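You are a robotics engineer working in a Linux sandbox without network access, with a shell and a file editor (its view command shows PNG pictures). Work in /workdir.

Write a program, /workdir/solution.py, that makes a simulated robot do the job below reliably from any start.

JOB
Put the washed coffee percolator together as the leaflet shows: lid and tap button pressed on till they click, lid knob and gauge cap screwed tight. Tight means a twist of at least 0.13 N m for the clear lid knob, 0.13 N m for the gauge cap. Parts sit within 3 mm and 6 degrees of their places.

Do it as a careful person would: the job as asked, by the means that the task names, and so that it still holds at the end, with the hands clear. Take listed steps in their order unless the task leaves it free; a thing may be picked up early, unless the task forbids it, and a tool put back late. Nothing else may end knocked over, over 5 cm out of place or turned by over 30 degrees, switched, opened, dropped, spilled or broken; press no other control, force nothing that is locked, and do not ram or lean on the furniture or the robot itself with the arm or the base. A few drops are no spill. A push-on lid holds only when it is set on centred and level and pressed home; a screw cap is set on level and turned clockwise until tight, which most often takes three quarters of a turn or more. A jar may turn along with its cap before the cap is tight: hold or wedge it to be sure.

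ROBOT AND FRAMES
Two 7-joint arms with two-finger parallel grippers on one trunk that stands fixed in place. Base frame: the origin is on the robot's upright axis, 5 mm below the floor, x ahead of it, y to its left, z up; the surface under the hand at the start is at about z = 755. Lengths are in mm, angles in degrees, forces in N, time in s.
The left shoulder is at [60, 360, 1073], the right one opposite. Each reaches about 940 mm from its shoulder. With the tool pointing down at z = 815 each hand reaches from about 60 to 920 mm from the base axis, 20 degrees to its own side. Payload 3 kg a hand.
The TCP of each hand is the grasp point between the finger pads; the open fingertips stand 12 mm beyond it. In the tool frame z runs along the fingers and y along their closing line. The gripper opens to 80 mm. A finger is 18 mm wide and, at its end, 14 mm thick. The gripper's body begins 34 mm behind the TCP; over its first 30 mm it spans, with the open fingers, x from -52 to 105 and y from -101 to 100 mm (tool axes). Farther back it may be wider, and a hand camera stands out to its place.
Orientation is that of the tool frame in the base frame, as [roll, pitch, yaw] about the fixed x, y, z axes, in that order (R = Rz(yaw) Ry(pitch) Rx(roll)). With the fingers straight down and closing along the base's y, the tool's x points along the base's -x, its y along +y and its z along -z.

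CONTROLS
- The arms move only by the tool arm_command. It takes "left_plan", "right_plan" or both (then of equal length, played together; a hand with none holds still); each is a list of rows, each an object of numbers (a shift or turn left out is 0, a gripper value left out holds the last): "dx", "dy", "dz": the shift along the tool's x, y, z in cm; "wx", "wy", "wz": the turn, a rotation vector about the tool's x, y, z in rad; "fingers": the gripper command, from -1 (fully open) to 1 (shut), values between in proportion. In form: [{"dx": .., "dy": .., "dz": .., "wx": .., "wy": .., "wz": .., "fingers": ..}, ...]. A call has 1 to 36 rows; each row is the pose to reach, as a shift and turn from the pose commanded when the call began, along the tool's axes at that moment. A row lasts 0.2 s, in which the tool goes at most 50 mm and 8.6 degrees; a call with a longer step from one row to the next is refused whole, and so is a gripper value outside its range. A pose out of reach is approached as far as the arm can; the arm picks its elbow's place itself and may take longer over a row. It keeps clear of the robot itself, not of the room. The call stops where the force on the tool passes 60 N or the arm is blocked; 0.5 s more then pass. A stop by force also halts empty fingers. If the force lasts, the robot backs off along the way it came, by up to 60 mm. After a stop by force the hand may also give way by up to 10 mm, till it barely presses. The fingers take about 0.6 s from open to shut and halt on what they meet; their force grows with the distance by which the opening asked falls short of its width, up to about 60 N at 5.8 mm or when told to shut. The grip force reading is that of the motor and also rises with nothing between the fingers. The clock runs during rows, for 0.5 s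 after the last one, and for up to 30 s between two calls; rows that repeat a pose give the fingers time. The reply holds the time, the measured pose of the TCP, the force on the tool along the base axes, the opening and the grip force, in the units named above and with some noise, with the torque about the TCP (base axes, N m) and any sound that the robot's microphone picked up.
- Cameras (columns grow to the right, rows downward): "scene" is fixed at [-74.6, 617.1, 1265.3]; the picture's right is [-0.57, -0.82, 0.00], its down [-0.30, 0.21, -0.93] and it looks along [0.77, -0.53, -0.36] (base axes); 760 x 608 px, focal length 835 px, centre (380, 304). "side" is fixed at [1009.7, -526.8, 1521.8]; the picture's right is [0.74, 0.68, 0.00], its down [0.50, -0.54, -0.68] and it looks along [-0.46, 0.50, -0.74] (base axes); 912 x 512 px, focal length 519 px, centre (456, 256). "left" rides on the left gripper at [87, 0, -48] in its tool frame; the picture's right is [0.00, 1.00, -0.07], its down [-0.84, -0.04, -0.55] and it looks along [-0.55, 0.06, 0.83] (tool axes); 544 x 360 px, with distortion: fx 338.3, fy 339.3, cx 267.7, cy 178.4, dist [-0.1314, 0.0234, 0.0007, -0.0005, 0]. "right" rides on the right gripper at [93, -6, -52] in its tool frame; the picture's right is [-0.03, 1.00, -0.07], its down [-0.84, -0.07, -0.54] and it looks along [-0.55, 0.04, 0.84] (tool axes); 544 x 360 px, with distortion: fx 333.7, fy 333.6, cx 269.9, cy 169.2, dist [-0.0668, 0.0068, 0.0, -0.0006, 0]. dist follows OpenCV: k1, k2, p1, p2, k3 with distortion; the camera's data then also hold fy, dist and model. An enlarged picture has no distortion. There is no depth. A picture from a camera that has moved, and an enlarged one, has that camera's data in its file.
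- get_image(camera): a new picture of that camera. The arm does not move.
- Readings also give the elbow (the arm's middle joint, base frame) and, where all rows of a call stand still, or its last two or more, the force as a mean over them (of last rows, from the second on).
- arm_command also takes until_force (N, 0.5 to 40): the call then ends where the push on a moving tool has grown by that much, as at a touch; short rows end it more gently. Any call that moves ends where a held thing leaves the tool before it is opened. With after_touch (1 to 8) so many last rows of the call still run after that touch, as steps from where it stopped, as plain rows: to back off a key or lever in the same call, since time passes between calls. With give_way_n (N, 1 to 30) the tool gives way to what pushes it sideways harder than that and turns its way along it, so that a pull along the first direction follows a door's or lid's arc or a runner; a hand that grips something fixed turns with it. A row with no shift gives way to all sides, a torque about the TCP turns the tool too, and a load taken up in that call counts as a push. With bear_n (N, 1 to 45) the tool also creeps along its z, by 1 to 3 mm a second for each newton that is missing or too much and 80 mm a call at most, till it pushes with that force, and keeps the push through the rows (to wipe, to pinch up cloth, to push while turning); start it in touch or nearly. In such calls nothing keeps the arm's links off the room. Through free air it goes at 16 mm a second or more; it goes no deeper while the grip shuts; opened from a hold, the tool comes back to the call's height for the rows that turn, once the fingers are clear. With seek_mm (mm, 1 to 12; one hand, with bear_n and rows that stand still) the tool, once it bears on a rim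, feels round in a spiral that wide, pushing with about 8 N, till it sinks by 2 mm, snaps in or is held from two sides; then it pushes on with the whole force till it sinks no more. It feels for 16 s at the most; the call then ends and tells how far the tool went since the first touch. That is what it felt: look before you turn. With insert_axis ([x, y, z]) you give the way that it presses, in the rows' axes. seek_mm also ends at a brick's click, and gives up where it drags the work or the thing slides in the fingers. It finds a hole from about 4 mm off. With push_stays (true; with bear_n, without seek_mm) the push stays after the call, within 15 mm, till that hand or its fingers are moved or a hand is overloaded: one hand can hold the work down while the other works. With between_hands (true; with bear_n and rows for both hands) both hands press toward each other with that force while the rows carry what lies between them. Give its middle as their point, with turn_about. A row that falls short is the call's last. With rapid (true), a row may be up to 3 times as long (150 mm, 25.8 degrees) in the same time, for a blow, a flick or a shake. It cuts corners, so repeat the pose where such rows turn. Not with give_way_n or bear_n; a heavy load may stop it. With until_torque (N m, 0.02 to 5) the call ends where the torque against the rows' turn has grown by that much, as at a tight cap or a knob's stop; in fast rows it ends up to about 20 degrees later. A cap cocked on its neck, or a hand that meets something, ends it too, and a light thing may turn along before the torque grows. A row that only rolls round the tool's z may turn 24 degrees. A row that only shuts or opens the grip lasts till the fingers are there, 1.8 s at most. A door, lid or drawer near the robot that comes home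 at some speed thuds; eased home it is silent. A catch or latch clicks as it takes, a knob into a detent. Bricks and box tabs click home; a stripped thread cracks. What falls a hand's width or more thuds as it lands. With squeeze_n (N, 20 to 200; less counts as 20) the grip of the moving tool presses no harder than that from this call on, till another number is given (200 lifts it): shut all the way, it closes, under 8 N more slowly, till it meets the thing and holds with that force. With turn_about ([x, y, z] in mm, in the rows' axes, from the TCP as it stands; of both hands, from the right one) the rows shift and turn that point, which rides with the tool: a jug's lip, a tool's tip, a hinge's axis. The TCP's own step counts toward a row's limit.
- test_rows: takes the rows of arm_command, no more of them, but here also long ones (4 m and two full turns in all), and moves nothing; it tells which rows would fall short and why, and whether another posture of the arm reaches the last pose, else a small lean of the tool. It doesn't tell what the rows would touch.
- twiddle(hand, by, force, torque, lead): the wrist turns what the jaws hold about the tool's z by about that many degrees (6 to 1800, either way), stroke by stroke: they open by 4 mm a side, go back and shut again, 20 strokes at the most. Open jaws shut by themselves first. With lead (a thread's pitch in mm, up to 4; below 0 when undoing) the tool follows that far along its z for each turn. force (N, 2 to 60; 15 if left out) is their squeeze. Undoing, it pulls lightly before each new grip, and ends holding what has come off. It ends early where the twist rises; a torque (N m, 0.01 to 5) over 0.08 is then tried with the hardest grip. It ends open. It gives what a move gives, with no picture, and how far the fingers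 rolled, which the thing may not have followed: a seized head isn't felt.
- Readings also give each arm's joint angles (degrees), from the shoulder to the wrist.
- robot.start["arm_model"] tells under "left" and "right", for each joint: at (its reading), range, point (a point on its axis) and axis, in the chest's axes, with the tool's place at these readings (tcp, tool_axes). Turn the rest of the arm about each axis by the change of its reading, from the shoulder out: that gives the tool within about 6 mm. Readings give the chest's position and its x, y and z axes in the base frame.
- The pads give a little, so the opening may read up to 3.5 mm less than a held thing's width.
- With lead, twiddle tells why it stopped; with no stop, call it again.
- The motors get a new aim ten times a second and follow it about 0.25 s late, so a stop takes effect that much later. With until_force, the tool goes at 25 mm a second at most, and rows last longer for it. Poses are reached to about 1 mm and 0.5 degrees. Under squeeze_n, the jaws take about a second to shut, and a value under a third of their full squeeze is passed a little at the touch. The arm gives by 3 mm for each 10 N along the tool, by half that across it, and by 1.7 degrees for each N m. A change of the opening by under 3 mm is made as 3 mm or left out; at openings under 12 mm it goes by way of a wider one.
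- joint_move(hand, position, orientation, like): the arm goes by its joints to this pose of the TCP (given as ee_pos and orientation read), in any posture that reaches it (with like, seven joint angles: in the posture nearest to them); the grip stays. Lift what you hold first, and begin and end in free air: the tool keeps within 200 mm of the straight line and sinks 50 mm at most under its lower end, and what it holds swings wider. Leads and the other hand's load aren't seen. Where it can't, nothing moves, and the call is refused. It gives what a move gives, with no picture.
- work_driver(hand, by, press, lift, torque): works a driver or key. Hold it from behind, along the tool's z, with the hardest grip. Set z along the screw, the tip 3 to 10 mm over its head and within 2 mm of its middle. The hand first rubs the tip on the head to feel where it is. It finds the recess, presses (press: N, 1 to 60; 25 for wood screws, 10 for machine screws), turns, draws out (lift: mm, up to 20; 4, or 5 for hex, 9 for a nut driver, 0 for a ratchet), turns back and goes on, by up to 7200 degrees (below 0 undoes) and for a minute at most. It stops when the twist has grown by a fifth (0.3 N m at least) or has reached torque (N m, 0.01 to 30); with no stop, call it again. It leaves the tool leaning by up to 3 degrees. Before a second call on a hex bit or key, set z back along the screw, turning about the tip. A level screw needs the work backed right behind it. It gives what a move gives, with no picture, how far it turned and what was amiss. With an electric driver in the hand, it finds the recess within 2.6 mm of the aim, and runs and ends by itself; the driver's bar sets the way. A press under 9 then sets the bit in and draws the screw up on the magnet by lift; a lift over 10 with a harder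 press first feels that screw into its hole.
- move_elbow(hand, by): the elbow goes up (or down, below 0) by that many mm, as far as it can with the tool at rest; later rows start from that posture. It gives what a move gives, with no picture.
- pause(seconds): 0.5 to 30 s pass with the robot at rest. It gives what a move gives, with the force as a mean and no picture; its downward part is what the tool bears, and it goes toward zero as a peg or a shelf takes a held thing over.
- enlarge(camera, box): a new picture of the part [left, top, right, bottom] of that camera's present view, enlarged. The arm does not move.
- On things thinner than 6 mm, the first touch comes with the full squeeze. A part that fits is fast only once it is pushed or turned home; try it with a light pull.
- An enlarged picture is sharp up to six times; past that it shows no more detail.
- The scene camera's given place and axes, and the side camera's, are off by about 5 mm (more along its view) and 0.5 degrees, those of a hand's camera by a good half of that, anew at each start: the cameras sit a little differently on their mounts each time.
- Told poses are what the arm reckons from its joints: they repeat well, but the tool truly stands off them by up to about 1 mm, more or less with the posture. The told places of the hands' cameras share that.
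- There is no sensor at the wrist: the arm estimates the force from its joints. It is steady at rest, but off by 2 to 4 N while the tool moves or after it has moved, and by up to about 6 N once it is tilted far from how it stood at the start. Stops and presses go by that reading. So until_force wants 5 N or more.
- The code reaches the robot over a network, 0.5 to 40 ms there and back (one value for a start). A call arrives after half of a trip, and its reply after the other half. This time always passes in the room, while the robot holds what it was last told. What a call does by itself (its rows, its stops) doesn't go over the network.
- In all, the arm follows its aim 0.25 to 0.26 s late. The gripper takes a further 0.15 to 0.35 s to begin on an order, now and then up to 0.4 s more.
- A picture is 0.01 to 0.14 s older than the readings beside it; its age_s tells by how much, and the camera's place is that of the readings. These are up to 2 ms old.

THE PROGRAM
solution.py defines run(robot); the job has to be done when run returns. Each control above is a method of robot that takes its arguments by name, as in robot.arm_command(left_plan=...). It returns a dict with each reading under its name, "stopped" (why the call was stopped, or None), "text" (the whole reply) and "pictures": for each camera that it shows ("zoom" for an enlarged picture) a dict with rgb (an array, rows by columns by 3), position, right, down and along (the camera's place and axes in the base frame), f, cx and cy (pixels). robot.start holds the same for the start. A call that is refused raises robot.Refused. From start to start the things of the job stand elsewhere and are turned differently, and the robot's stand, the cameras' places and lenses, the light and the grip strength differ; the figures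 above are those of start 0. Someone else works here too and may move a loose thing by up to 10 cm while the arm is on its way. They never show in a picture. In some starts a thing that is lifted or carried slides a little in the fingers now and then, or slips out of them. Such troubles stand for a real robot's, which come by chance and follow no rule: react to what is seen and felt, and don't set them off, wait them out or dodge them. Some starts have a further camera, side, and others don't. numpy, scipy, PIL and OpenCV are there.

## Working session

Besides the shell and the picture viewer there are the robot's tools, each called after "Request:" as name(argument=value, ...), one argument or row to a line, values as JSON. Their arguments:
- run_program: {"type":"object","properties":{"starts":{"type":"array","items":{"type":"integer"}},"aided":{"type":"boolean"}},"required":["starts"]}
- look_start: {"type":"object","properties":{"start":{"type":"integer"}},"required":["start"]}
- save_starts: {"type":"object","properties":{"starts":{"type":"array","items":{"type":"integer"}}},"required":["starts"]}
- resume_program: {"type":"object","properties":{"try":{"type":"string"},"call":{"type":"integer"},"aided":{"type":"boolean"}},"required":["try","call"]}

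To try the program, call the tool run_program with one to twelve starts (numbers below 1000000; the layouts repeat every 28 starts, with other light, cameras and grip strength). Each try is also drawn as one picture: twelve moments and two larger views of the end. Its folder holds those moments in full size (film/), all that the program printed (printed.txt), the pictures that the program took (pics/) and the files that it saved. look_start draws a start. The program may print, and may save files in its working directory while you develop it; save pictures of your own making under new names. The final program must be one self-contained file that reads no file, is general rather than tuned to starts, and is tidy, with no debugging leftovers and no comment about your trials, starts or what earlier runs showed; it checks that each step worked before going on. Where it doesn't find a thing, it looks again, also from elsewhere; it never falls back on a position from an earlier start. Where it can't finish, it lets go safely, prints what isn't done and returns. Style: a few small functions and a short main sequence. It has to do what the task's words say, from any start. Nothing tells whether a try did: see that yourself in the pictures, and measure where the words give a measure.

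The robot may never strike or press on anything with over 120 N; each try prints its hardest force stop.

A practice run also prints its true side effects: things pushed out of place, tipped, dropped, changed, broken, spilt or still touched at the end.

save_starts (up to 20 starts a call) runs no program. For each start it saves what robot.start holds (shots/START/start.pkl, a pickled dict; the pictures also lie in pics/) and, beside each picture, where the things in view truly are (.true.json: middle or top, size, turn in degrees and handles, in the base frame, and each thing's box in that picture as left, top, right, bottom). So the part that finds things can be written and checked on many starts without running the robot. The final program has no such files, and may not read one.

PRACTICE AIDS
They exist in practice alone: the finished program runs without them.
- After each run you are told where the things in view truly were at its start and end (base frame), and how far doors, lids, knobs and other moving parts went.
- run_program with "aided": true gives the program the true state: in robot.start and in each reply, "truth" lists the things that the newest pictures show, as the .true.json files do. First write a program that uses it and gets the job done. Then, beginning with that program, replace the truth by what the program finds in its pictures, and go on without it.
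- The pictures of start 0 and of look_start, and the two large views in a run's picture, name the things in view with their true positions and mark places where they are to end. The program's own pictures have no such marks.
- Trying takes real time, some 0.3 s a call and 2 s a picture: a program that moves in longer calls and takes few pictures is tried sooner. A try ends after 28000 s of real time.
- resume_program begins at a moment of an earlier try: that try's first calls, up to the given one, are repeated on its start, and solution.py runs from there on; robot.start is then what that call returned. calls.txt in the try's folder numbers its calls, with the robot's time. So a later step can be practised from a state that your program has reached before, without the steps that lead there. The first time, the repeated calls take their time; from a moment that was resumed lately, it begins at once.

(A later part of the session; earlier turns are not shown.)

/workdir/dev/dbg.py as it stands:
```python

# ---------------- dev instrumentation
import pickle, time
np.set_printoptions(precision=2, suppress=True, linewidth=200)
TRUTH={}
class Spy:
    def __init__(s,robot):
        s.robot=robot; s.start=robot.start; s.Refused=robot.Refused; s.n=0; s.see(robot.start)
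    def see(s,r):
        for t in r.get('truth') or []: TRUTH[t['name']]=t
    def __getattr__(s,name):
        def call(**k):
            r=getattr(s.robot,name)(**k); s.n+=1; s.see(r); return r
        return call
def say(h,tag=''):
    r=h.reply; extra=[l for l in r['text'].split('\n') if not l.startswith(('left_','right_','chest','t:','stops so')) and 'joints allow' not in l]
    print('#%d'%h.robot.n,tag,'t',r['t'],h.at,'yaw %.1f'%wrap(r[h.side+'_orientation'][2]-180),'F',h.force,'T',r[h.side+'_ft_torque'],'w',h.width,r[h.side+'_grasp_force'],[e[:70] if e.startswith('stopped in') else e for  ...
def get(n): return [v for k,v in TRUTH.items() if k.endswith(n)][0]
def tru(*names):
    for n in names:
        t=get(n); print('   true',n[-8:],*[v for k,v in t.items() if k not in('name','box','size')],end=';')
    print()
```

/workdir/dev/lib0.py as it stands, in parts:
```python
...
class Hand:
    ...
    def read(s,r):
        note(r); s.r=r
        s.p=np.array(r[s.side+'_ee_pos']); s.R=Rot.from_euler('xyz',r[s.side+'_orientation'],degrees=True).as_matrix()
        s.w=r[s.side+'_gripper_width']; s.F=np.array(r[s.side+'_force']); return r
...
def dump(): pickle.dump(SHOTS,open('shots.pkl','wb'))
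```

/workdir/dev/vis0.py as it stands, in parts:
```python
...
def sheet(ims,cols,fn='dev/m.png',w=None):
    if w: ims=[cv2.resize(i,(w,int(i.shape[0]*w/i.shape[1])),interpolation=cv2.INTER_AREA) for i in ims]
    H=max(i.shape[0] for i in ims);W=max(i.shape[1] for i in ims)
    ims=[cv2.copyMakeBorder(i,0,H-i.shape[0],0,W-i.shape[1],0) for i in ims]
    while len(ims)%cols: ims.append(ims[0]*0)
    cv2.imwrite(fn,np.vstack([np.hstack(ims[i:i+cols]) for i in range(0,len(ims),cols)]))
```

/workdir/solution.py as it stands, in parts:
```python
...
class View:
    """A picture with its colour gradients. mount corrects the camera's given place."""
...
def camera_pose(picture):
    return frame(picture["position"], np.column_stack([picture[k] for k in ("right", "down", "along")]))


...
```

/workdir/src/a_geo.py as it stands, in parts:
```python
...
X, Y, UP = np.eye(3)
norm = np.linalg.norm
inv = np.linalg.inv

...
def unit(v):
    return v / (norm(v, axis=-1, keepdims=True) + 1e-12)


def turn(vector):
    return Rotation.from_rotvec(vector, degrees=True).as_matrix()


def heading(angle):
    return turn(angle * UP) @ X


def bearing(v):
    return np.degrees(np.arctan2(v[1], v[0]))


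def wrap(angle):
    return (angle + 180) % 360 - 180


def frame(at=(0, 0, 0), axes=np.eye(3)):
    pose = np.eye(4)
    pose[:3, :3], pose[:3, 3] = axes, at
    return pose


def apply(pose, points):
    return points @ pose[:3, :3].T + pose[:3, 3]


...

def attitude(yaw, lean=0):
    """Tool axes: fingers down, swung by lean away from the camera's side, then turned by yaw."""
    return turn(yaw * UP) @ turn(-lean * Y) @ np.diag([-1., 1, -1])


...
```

View /workdir/dev/m0.png

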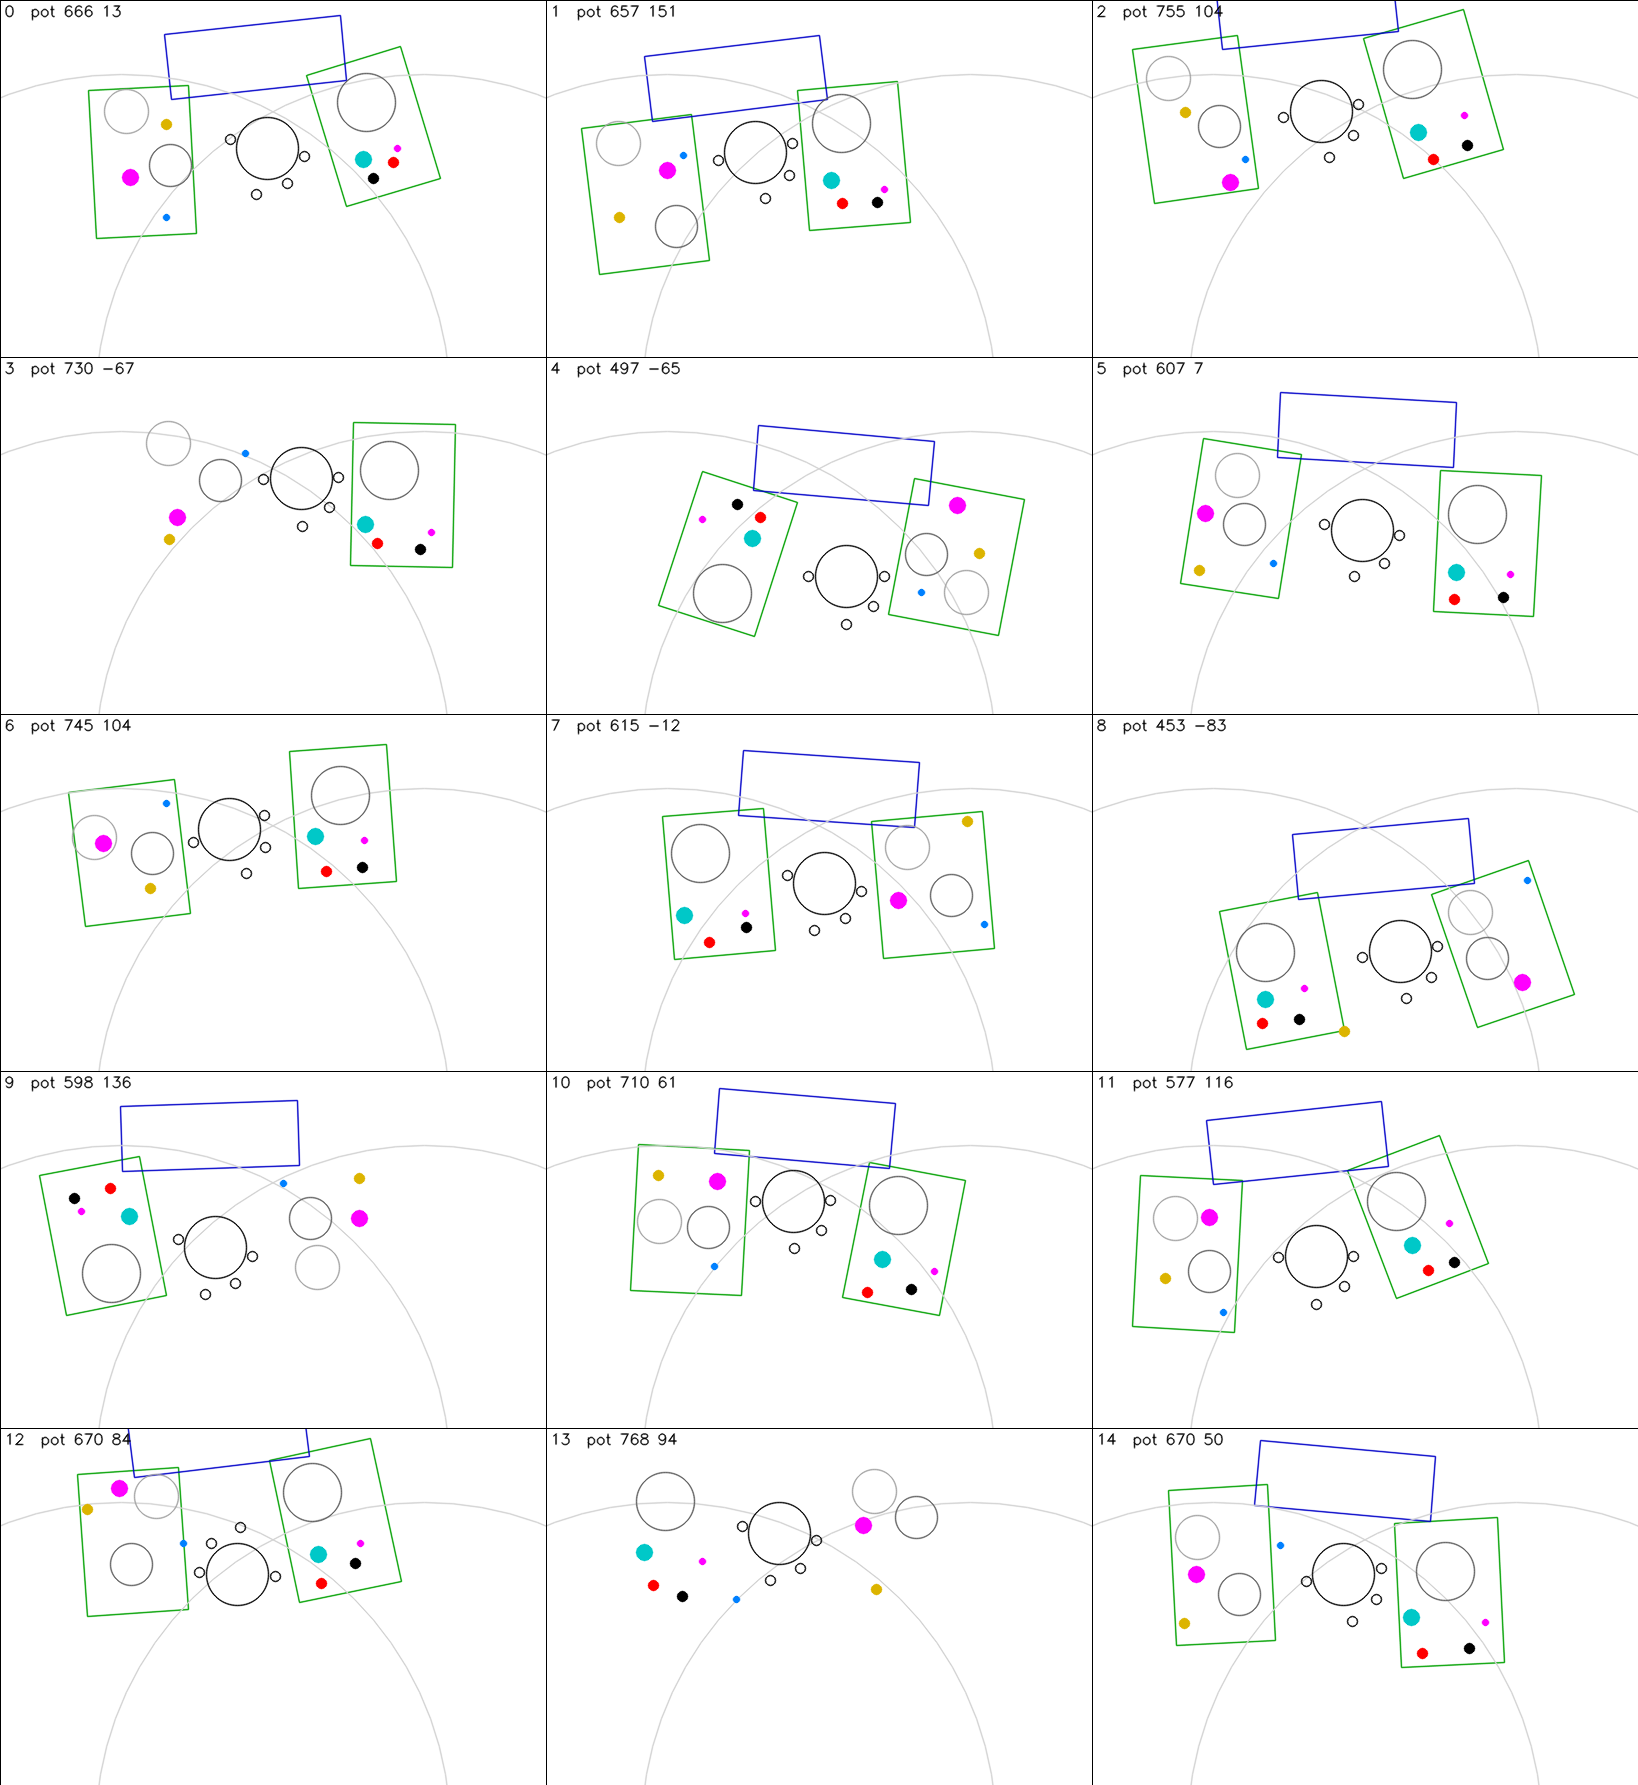

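View /workdir/dev/m1.png

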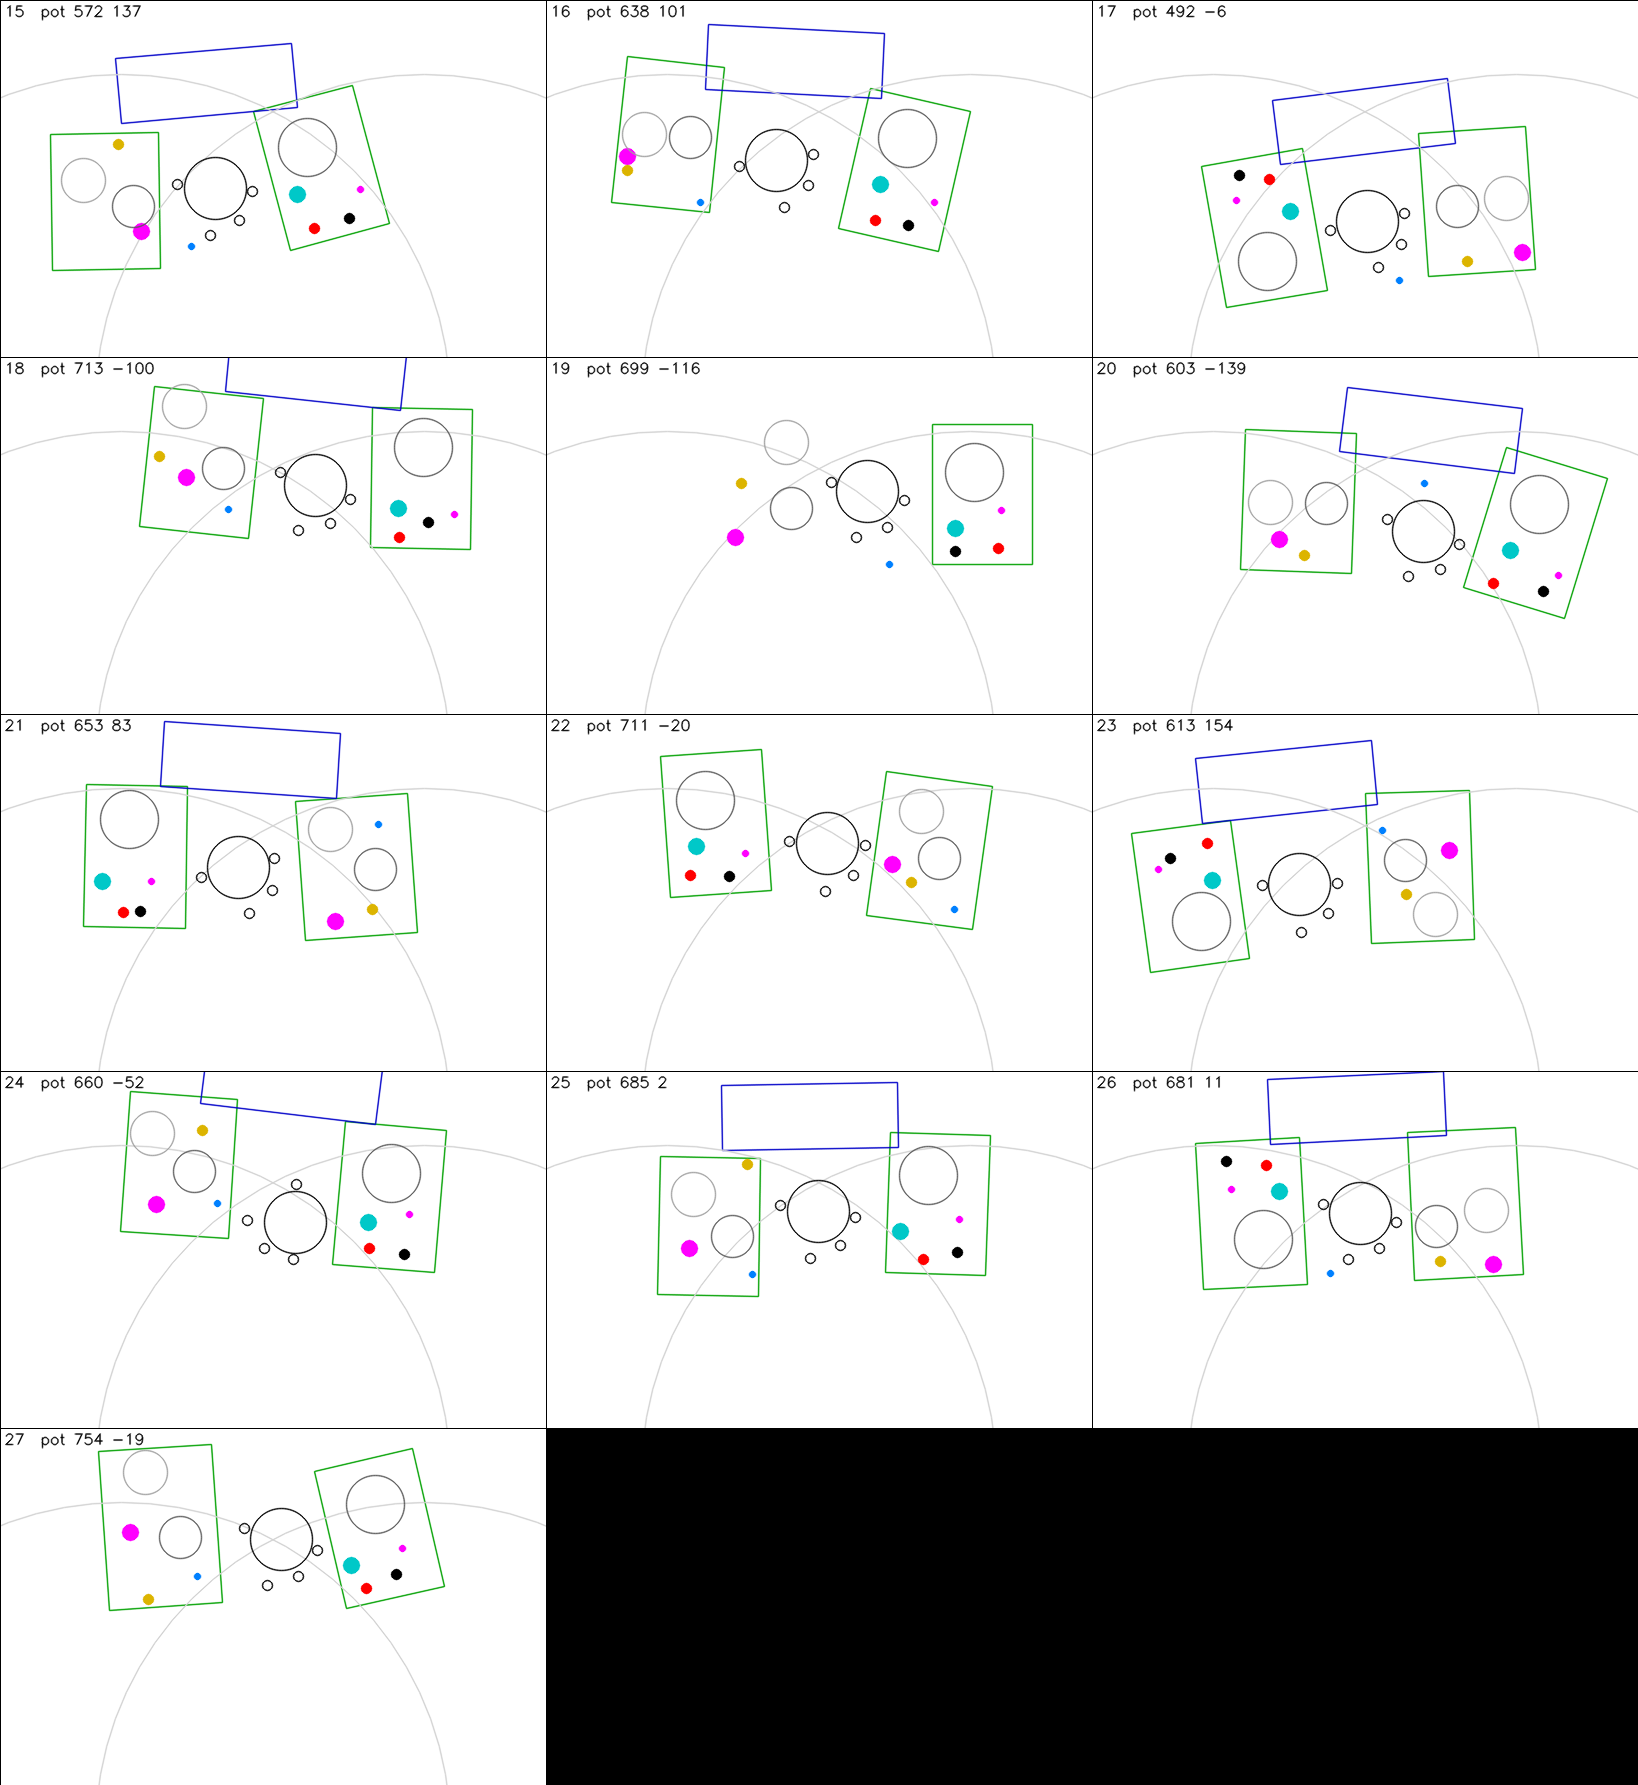

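```bash
cd /workdir; python3 - <<'E'
s=open('src/a_geo.py').read()
s=s.replace('''def attitude(yaw, lean=0):
    """Tool axes: fingers down, swung by lean away from the camera's side, then turned by yaw."""
    return turn(yaw * UP) @ turn(-lean * Y) @ np.diag([-1., 1, -1])
''','''def attitude(yaw, lean=0, roll=0):
    """Tool axes: fingers down, swung by lean away from the camera's side, then turned by yaw."""
    return Rotation.from_euler("ZYX", [yaw, -lean, roll], degrees=True).as_matrix() @ FINGERS_DOWN
''').replace('''norm = np.linalg.norm
''','''FINGERS_DOWN = np.diag([-1., 1, -1])
norm = np.linalg.norm
''')
open('src/a_geo.py','w').write(s)
E
cat > src/d_hand.py <<'E'

# ------------------------------------------------------------------ hands

class Hand:
    """One arm with its gripper and camera."""

    def __init__(self, robot, side):
        self.robot, self.side, self.sign = robot, side, 1 if side == "left" else -1
        self.shoulder = robot.start["chest position"] + np.array(robot.start["arm_model"][side]["point"][0])
        self.mount, self.bias = np.eye(4), np.zeros(3)
        self.note(robot.start)
        self.lens = robot.start["pictures"][side]
        self.camera = inv(self.pose) @ camera_pose(self.lens)

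    def note(self, reply):
        axes = Rotation.from_euler("xyz", reply[self.side + "_orientation"], degrees=True).as_matrix()
        self.pose = frame(reply[self.side + "_ee_pos"] + self.bias, axes)
        self.at = self.pose[:3, 3]
        self.width = reply[self.side + "_gripper_width"]
        self.force = np.array(reply[self.side + "_force"])
        self.reply = reply
        return reply

    def angles(self, pose):
        """Yaw, lean and roll of a tool pose, with the yaw in the range that the wrist can roll through."""
        yaw, pitch, roll = Rotation.from_matrix(pose[:3, :3] @ FINGERS_DOWN).as_euler("ZYX", degrees=True)
        return np.array([self.easy_yaw(pose) + wrap(yaw - self.easy_yaw(pose)), -pitch, roll])

    def easy_yaw(self, pose):
        return bearing(pose[:3, 3] - self.shoulder) - 45 * self.sign

    def stretch(self, pose):
        """By how much a tool pose lies beyond the arm's easy reach."""
        wrist = apply(inv(pose), self.shoulder) + 207 * UP
        return np.hypot(np.hypot(*wrist[:2]) - 88, wrist[2]) - 695

    def command(self, rows, **options):
        return self.note(self.robot.arm_command(**{self.side + "_plan": rows}, **options))

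    def rows(self, poses):
        moves = [inv(self.pose) @ pose for pose in poses]
        values = [[*m[:3, 3] / 10, *Rotation.from_matrix(m[:3, :3]).as_rotvec()] for m in moves]
        return [dict(zip(("dx", "dy", "dz", "wx", "wy", "wz"), map(float, row))) for row in values]

    def move(self, *goals, step=40, rest=2, **options):
        """Go through the goals in straight lines, step mm to a row, and rest there for some rows."""
        stops = [np.r_[pose[:3, 3], self.angles(pose)] for pose in (self.pose, *goals)]
        path = []
        for start, end in zip(stops, stops[1:]):
            count = int(max(norm((end - start)[:3]) / step, norm((end - start)[3:]) / 7.8)) + 1
            path += [frame(p[:3], attitude(*p[3:])) for p in np.linspace(start, end, count + 1)[1:]]
        path += path[-1:] * rest
        for first in range(0, len(path), 36):
            self.command(self.rows(path[first:first + 36]), **options)
        return self.reply

    def settle(self, goal):
        for _ in range(3):
            if norm(goal[:3, 3] - self.at) < .35:
                break
            self.move(goal, rest=1)

    def open(self, width):
        self.command([{"fingers": float(np.clip(1 - width / 40, -1, 1))}] * 2)

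    def shut(self, squeeze):
        self.command([{"fingers": 1}] * 2, squeeze_n=squeeze)

    def aimed(self, target, inward, lean, distance, off=(0, 0)):
        """A tool pose within reach whose camera has target at that distance, off its axis by (right, down)."""
        sight = apply(self.camera, distance * unit(np.array([*off, 1])))
        for more in range(0, 45, 3):
            axes = attitude(-self.sign * inward, lean + more / 2)
            pose = frame(target - axes @ sight + 2 * more * unit(self.shoulder - target), axes)
            if self.stretch(pose) < 0:
                break
        return pose

    def look(self, target=None, radius=0):
        """A picture of everything in view, or of the ball round target."""
        size = np.array(self.lens["rgb"].shape[1::-1])
        middle = half = size / 2
        if target is not None:
            spot = apply(inv(self.pose @ self.camera @ self.mount), target)
            ray = np.clip(spot[:2] / max(spot[2], 1), -1, 1)
            ray = ray * (1 + self.lens.get("dist", [0])[0] * ray @ ray)
            half = size * np.clip(self.lens["f"] * radius / max(spot[2], 1) / size[1], 1 / 12, .5)
            middle = np.clip([self.lens["cx"], self.lens["cy"]] + self.lens["f"] * ray, half, size - half)
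        box = [int(round(v)) for v in (*middle - half, *middle + half)]
        return View(self.robot.enlarge(camera=self.side, box=box)["pictures"]["zoom"], self.mount)

E
cat > dev/e8.py <<'E'
def run(robot):
    robot=Spy(robot); H=[Hand(robot,s) for s in('left','right')]; D=[]
    def snap(h,tag,box=(0,0,544,360)):
        D.append((h.side,tag,robot.enlarge(camera=h.side,box=list(box))['pictures']['zoom']))
    def go(h,g):
        h.move(g); e=norm(h.at-g[:3,3])
        if e>3: say(h,'SHORT %.0f'%e)
    for h in H: go(h,frame([430,h.sign*220,1250],attitude(-h.sign*25,10)))
    for h in H: snap(h,'first')
    t=TRUTH['coffee percolator']; face=t['yaw']-90; z0,z1=t['foot_top_z']
    C=np.array(t['centre'])-25.3*heading(face); C[2]=z1
    for h in H:
        for a in [(-20,0,230),(20,30,220),(30,0,300,(.3*h.sign,-.2)),(30,-12,180),(90,0,230,(-.25*h.sign,0))]:
            go(h,h.aimed(C,*a)); v=h.look(C,115); D.append((h.side,'cal',dict(rgb=v.rgb,f=v.f,cx=v.centre[0]+.5,cy=v.centre[1]+.5,position=v.given[:3,3],right=v.given[:3,0],down=v.given[:3,1],along=v.given[:3,2])))
        M=C+[0,h.sign*235,-205]
        for a in [(10,-10,520),(80,-8,450)]:
            go(h,h.aimed(M,*a)); snap(h,'wide')
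            for b in[(0,0,300,198),(244,0,544,198),(0,162,300,360),(244,162,544,360)]: snap(h,'quad',b)
        go(h,h.aimed(C-40*UP,55,15,480)); v=h.look(C-40*UP,150); D.append((h.side,'watch',dict(rgb=v.rgb,f=v.f,cx=v.centre[0]+.5,cy=v.centre[1]+.5,position=v.given[:3,3],right=v.given[:3,0],down=v.given[:3,1],along=v.given[:3,2])))
    pickle.dump((D,TRUTH,TRAYS),open('survey.pkl','wb'))
E
python3 - <<'E'
s=open('/workdir/dev/dbg.py').read()
s=s.replace("TRUTH={}","TRUTH={}; TRAYS={}").replace("""        for t in r.get('truth') or []: TRUTH[t['name']]=t""","""        for t in r.get('truth') or []:
            TRUTH[t['name']]=t
            if 'parts tray' in t['name']: TRAYS[round(t['size'][2])>19]=t""")
open('/workdir/dev/dbg.py','w').write(s)
E
cat src/[a-d]_*.py dev/dbg.py dev/e8.py > solution.py
```

```text
(no output)
```

Request:
run_program(
  starts=[13,8,6,20],
  aided=true,
)

```text
start 13: the program ran to its end; ended at 44 s after 52 calls; force stops 0; side effects: none; picture: runs/013_start13/film.png
truly, at the start (base frame, mm): coffee percolator middle [744.0, 99.0, 863.0], turned -101.0 degrees; pump stem middle [789.0, -106.0, 844.0], turned -133.0 degrees; basket spring middle [612.0, 196.0, 768.0], turned -156.0 degrees; brass collar middle [635.0, -137.0, 768.0], turned 168.0 degrees; coffee basket middle [806.0, -231.0, 784.0], turned -101.0 degrees; spreader plate middle [870.0, -132.0, 772.0], turned -81.0 degrees; gauge tube middle [701.0, 277.0, 829.0], turned -104.0 degrees; percolator lid middle [844.0, 365.0, 780.0], turned -5.0 degrees; clear lid knob middle [724.0, 415.0, 778.0], turned -66.0 degrees; gauge cap middle [618.0, 326.0, 777.0], turned -126.0 degrees; tap button middle [645.0, 395.0, 774.0], turned -164.0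 degrees
truly, at the end (base frame, mm): coffee percolator middle [744.0, 99.0, 863.0], turned -101.0 degrees; pump stem middle [789.0, -106.0, 844.0], turned -133.0 degrees; basket spring middle [612.0, 196.0, 768.0], turned -156.0 degrees; brass collar middle [635.0, -137.0, 768.0], turned 168.0 degrees; coffee basket middle [806.0, -231.0, 784.0], turned -101.0 degrees; spreader plate middle [870.0, -132.0, 772.0], turned -81.0 degrees; gauge tube middle [701.0, 277.0, 829.0], turned -104.0 degrees; percolator lid middle [844.0, 365.0, 780.0], turned -5.0 degrees; clear lid knob middle [724.0, 415.0, 778.0], turned -66.0 degrees; gauge cap middle [618.0, 326.0, 777.0], turned -126.0 degrees; tap button middle [645.0, 395.0, 774.0], turned -164.0 degrees; green parts tray middle [755.0, 361.0, 771.0], turned -93.0 degrees
truly, parts that move: mash mill crank turns from 0 (shut) to 360 (open) degrees: -0 at the start, -0 to -0 on the way, -0 at the end

start 8: the program ran to its end; ended at 41 s after 52 calls; force stops 0; side effects: none; picture: runs/013_start8/film.png
truly, at the start (base frame, mm): coffee percolator middle [429.0, -87.0, 849.0], turned -82.0 degrees; pump stem middle [380.0, -375.0, 830.0], turned -1.0 degrees; basket spring middle [623.0, -388.0, 761.0], turned 116.0 degrees; brass collar middle [265.0, 49.0, 757.0], turned -3.0 degrees; coffee basket middle [438.0, -291.0, 772.0], turned -179.0 degrees; spreader plate middle [547.0, -252.0, 760.0], turned -71.0 degrees; gauge tube middle [367.0, 144.0, 816.0], turned 13.0 degrees; percolator lid middle [451.0, 237.0, 767.0], turned -162.0 degrees; clear lid knob middle [340.0, 238.0, 765.0], turned -66.0 degrees; gauge cap middle [293.0, 157.0, 764.0], turned -28.0 degrees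; tap button middle [283.0, 243.0, 762.0], turned 121.0 degrees; coffee percolator leaflet middle [675.0, -44.0, 1033.0], turned -85.0 degrees; cheese grater crank middle [887.0, -308.0, 1055.0], turned to -0.0 degrees (shut 0.0, open 360.0); green parts tray middle [472.0, -329.0, 753.0], turned -71.0 degrees; green parts tray middle [408.0, 198.0, 758.0], turned -79.0 degrees; cheese bowl middle [855.0, -449.0, 906.0], turned -132.0 degrees
truly, at the end (base frame, mm): coffee percolator middle [429.0, -87.0, 849.0], turned -82.0 degrees; pump stem middle [380.0, -375.0, 830.0], turned -1.0 degrees; basket spring middle [623.0, -388.0, 761.0], turned 116.0 degrees; brass collar middle [265.0, 49.0, 757.0], turned -3.0 degrees; coffee basket middle [438.0, -291.0, 772.0], turned -179.0 degrees; spreader plate middle [547.0, -252.0, 760.0], turned -71.0 degrees; gauge tube middle [367.0, 144.0, 816.0], turned 13.0 degrees; percolator lid middle [451.0, 237.0, 767.0], turned -162.0 degrees; clear lid knob middle [340.0, 238.0, 765.0], turned -66.0 degrees; gauge cap middle [293.0, 157.0, 764.0], turned -28.0 degrees; tap button middle [283.0, 243.0, 762.0], turned 121.0 degrees
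truly, parts that move: cheese grater crank turns from 0 (shut) to 360 (open) degrees: -0 at the start, -0 to -0 on the way, -0 at the end
#5 SHORT 29 t 6.7 [ 416.5  -81.4 1100.5] yaw 16.4 F [ 0.1 -0.3 -0.7] T [-0.03, -0.04, -0.02] w 80.0 0.0 ['left hand out of reach, approached as far as the arm can: row 10 (row 10: the arm would meet the other arm; short by 29.0 mm and 4.0 degrees)', 'head pan, tilt: [-7.8, 53.7]']
#7 SHORT 83 t 7.5 [ 415.7  -81.3 1099.8] yaw 15.9 F [-0.3 -0.3 -0.3] T [0.02, -0.1, -0.06] w 80.0 0.1 ['left hand out of reach, approached as far as the arm can: row 1 (row 1: the arm would meet the other arm; short by 10.0 mm and 6.0 degrees)', 'head pan, tilt: [-7.8, 53.7]']
#9 SHORT 100 t 8.2 [ 415.8  -81.2 1099.6] yaw 15.9 F [-0.3 -0.3 -0.5] T [0.02, -0.11, -0.06] w 80.0 0.1 ['left hand out of reach, approached as far as the arm can: row 1 (row 1: the arm would meet the other arm; short by 17.0 mm and 8.0 degrees)', 'head pan, tilt: [-7.8, 53.7]']

start 6: the program ran to its end; ended at 43 s after 52 calls; force stops 0; side effects: none; picture: runs/013_start6/film.png
truly, at the start (base frame, mm): coffee percolator middle [723.0, 96.0, 855.0], turned -69.0 degrees; pump stem middle [712.0, 403.0, 776.0], turned 108.0 degrees; basket spring middle [807.0, 254.0, 768.0], turned 84.0 degrees; brass collar middle [604.0, 292.0, 764.0], turned 93.0 degrees; coffee basket middle [687.0, 288.0, 780.0], turned -83.0 degrees; spreader plate middle [725.0, 424.0, 771.0], turned 17.0 degrees; gauge tube middle [720.0, -219.0, 822.0], turned 3.0 degrees; percolator lid middle [827.0, -161.0, 775.0], turned -3.0 degrees; clear lid knob middle [728.0, -100.0, 773.0], turned -19.0 degrees; gauge cap middle [655.0, -212.0, 772.0], turned -58.0 degrees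; tap button middle [645.0, -127.0, 770.0], turned -169.0 degrees; green parts tray middle [689.0, 341.0, 761.0], turned -83.0 degrees; green parts tray middle [776.0, -166.0, 766.0], turned -86.0 degrees
truly, at the end (base frame, mm): coffee percolator middle [723.0, 96.0, 855.0], turned -69.0 degrees; pump stem middle [712.0, 403.0, 776.0], turned 108.0 degrees; basket spring middle [807.0, 254.0, 768.0], turned 84.0 degrees; brass collar middle [604.0, 292.0, 764.0], turned 93.0 degrees; coffee basket middle [687.0, 288.0, 780.0], turned -83.0 degrees; spreader plate middle [725.0, 424.0, 771.0], turned 17.0 degrees; gauge tube middle [720.0, -219.0, 822.0], turned 3.0 degrees; percolator lid middle [827.0, -161.0, 775.0], turned -3.0 degrees; clear lid knob middle [728.0, -100.0, 773.0], turned -19.0 degrees; gauge cap middle [655.0, -212.0, 772.0], turned -58.0 degrees; tap button middle [645.0, -127.0, 770.0], turned -169.0 degrees; coffee percolator leaflet middle [966.0, 122.0, 1041.0], turned -83.0 degrees
truly, parts that move: mash mill crank turns from 0 (shut) to 360 (open) degrees: -0 at the start, -0 to -0 on the way, -0 at the end

start 20: the program ran to its end; ended at 46 s after 52 calls; force stops 0; side effects: none; picture: runs/013_start20/film.png
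truly, at the start (base frame, mm): coffee percolator middle [579.0, -131.0, 864.0], turned -109.0 degrees; pump stem middle [586.0, 204.0, 845.0], turned 170.0 degrees; basket spring middle [719.0, -142.0, 767.0], turned 117.0 degrees; brass collar middle [548.0, 145.0, 767.0], turned 156.0 degrees; coffee basket middle [672.0, 92.0, 784.0], turned -138.0 degrees; spreader plate middle [673.0, 225.0, 771.0], turned 76.0 degrees; gauge tube middle [499.0, -460.0, 830.0], turned 20.0 degrees; percolator lid middle [669.0, -415.0, 779.0], turned -47.0 degrees; clear lid knob middle [559.0, -346.0, 777.0], turned 86.0 degrees; gauge cap middle [461.0, -424.0, 776.0], turned 49.0 degrees; tap button middle [481.0, -307.0, 773.0], turned -120.0 degrees; green parts tray middle [676.0, 158.0, 764.0], turned -92.0 degrees; green parts tray middle [601.0, -406.0, 769.0], turned -107.0 degrees; coffee percolator leaflet middle [846.0, -157.0, 1043.0], turned -97.0 degrees
truly, at the end (base frame, mm): coffee percolator middle [579.0, -131.0, 864.0], turned -109.0 degrees; pump stem middle [586.0, 204.0, 845.0], turned 170.0 degrees; basket spring middle [719.0, -142.0, 767.0], turned 117.0 degrees; brass collar middle [548.0, 145.0, 767.0], turned 156.0 degrees; coffee basket middle [672.0, 92.0, 784.0], turned -138.0 degrees; spreader plate middle [673.0, 225.0, 771.0], turned 76.0 degrees; gauge tube middle [499.0, -460.0, 830.0], turned 20.0 degrees; percolator lid middle [669.0, -415.0, 779.0], turned -47.0 degrees; clear lid knob middle [559.0, -346.0, 777.0], turned 86.0 degrees; gauge cap middle [461.0, -424.0, 776.0], turned 49.0 degrees; tap button middle [481.0, -307.0, 773.0], turned -120.0 degrees
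truly, parts that move: mash mill crank turns from 0 (shut) to 360 (open) degrees: -0 at the start, -0 to -0 on the way, -0 at the end; cheese grater crank turns from 0 (shut) to 360 (open) degrees: -0 at the start, -0 to -0 on the way, -0 at the end
#5 SHORT 61 t 9.1 [ 539.5 -114.6 1126.2] yaw 13.6 F [ 1.2 -0.8 -1.3] T [0.05, -0.01, -0.03] w 80.0 0.2 ['left hand out of reach, approached as far as the arm can: row 10 (row 10: the arm would meet the other arm; short by 20.0 mm and 2.0 degrees)']
#7 SHORT 26 t 11.8 [ 515.8 -115.8 1080.8] yaw -8.2 F [2.  1.  0.6] T [-0.23, 0.12, -0.08] w 80.0 0.0 ['left hand out of reach, approached as far as the arm can: row 5 (row 5: the arm would meet the other arm; short by 14.0 mm and 8.0 degrees)']
#9 SHORT 72 t 12.7 [ 511.  -149.4 1122.5] yaw -17.8 F [3.1 0.  1.8] T [-0.06, 0.28, -0.04] w 80.0 0.0 ['left hand out of reach, approached as far as the arm can: row 2 (row 2: the arm would meet the other arm; short by 9.0 mm and 2.0 degrees)']
```

```bash
cd /workdir; ls -l --time-style=full-iso runs/01[3-6]*/survey.pkl; df -h . | tail -1
```

```text
-rw-r--r-- 1 agent agent 19879854 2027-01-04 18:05:10.695645612 +0000 runs/013_start13/survey.pkl
-rw-r--r-- 1 agent agent 19879972 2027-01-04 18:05:10.551645607 +0000 runs/013_start20/survey.pkl
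-rw-r--r-- 1 agent agent 19879854 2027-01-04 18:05:09.807645580 +0000 runs/013_start6/survey.pkl
-rw-r--r-- 1 agent agent 19879894 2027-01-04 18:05:03.059645333 +0000 runs/013_start8/survey.pkl
/dev/vda        252G  1.9G   80G   3% /
```

```bash
cd /workdir; python3 - <<'E'
import sys; sys.path.insert(0,'dev')
import pickle,cv2
from vis0 import sheet
ims=[]
for s in(13,6,8):
    D,T,TR=pickle.load(open(f'runs/013_start{s}/survey.pkl','rb'))
    ims+=[p['rgb'][::-1,::-1,::-1].copy() for side,tag,p in D if tag in('first','wide','watch')]
sheet(ims,4,w=480)
D,T,TR=pickle.load(open(f'runs/013_start13/survey.pkl','rb'))
sheet([p['rgb'][::-1,::-1,::-1].copy() for side,tag,p in D if tag=='cal'],5,'dev/m0.png',w=340)
E
```

```text
(no output)
```

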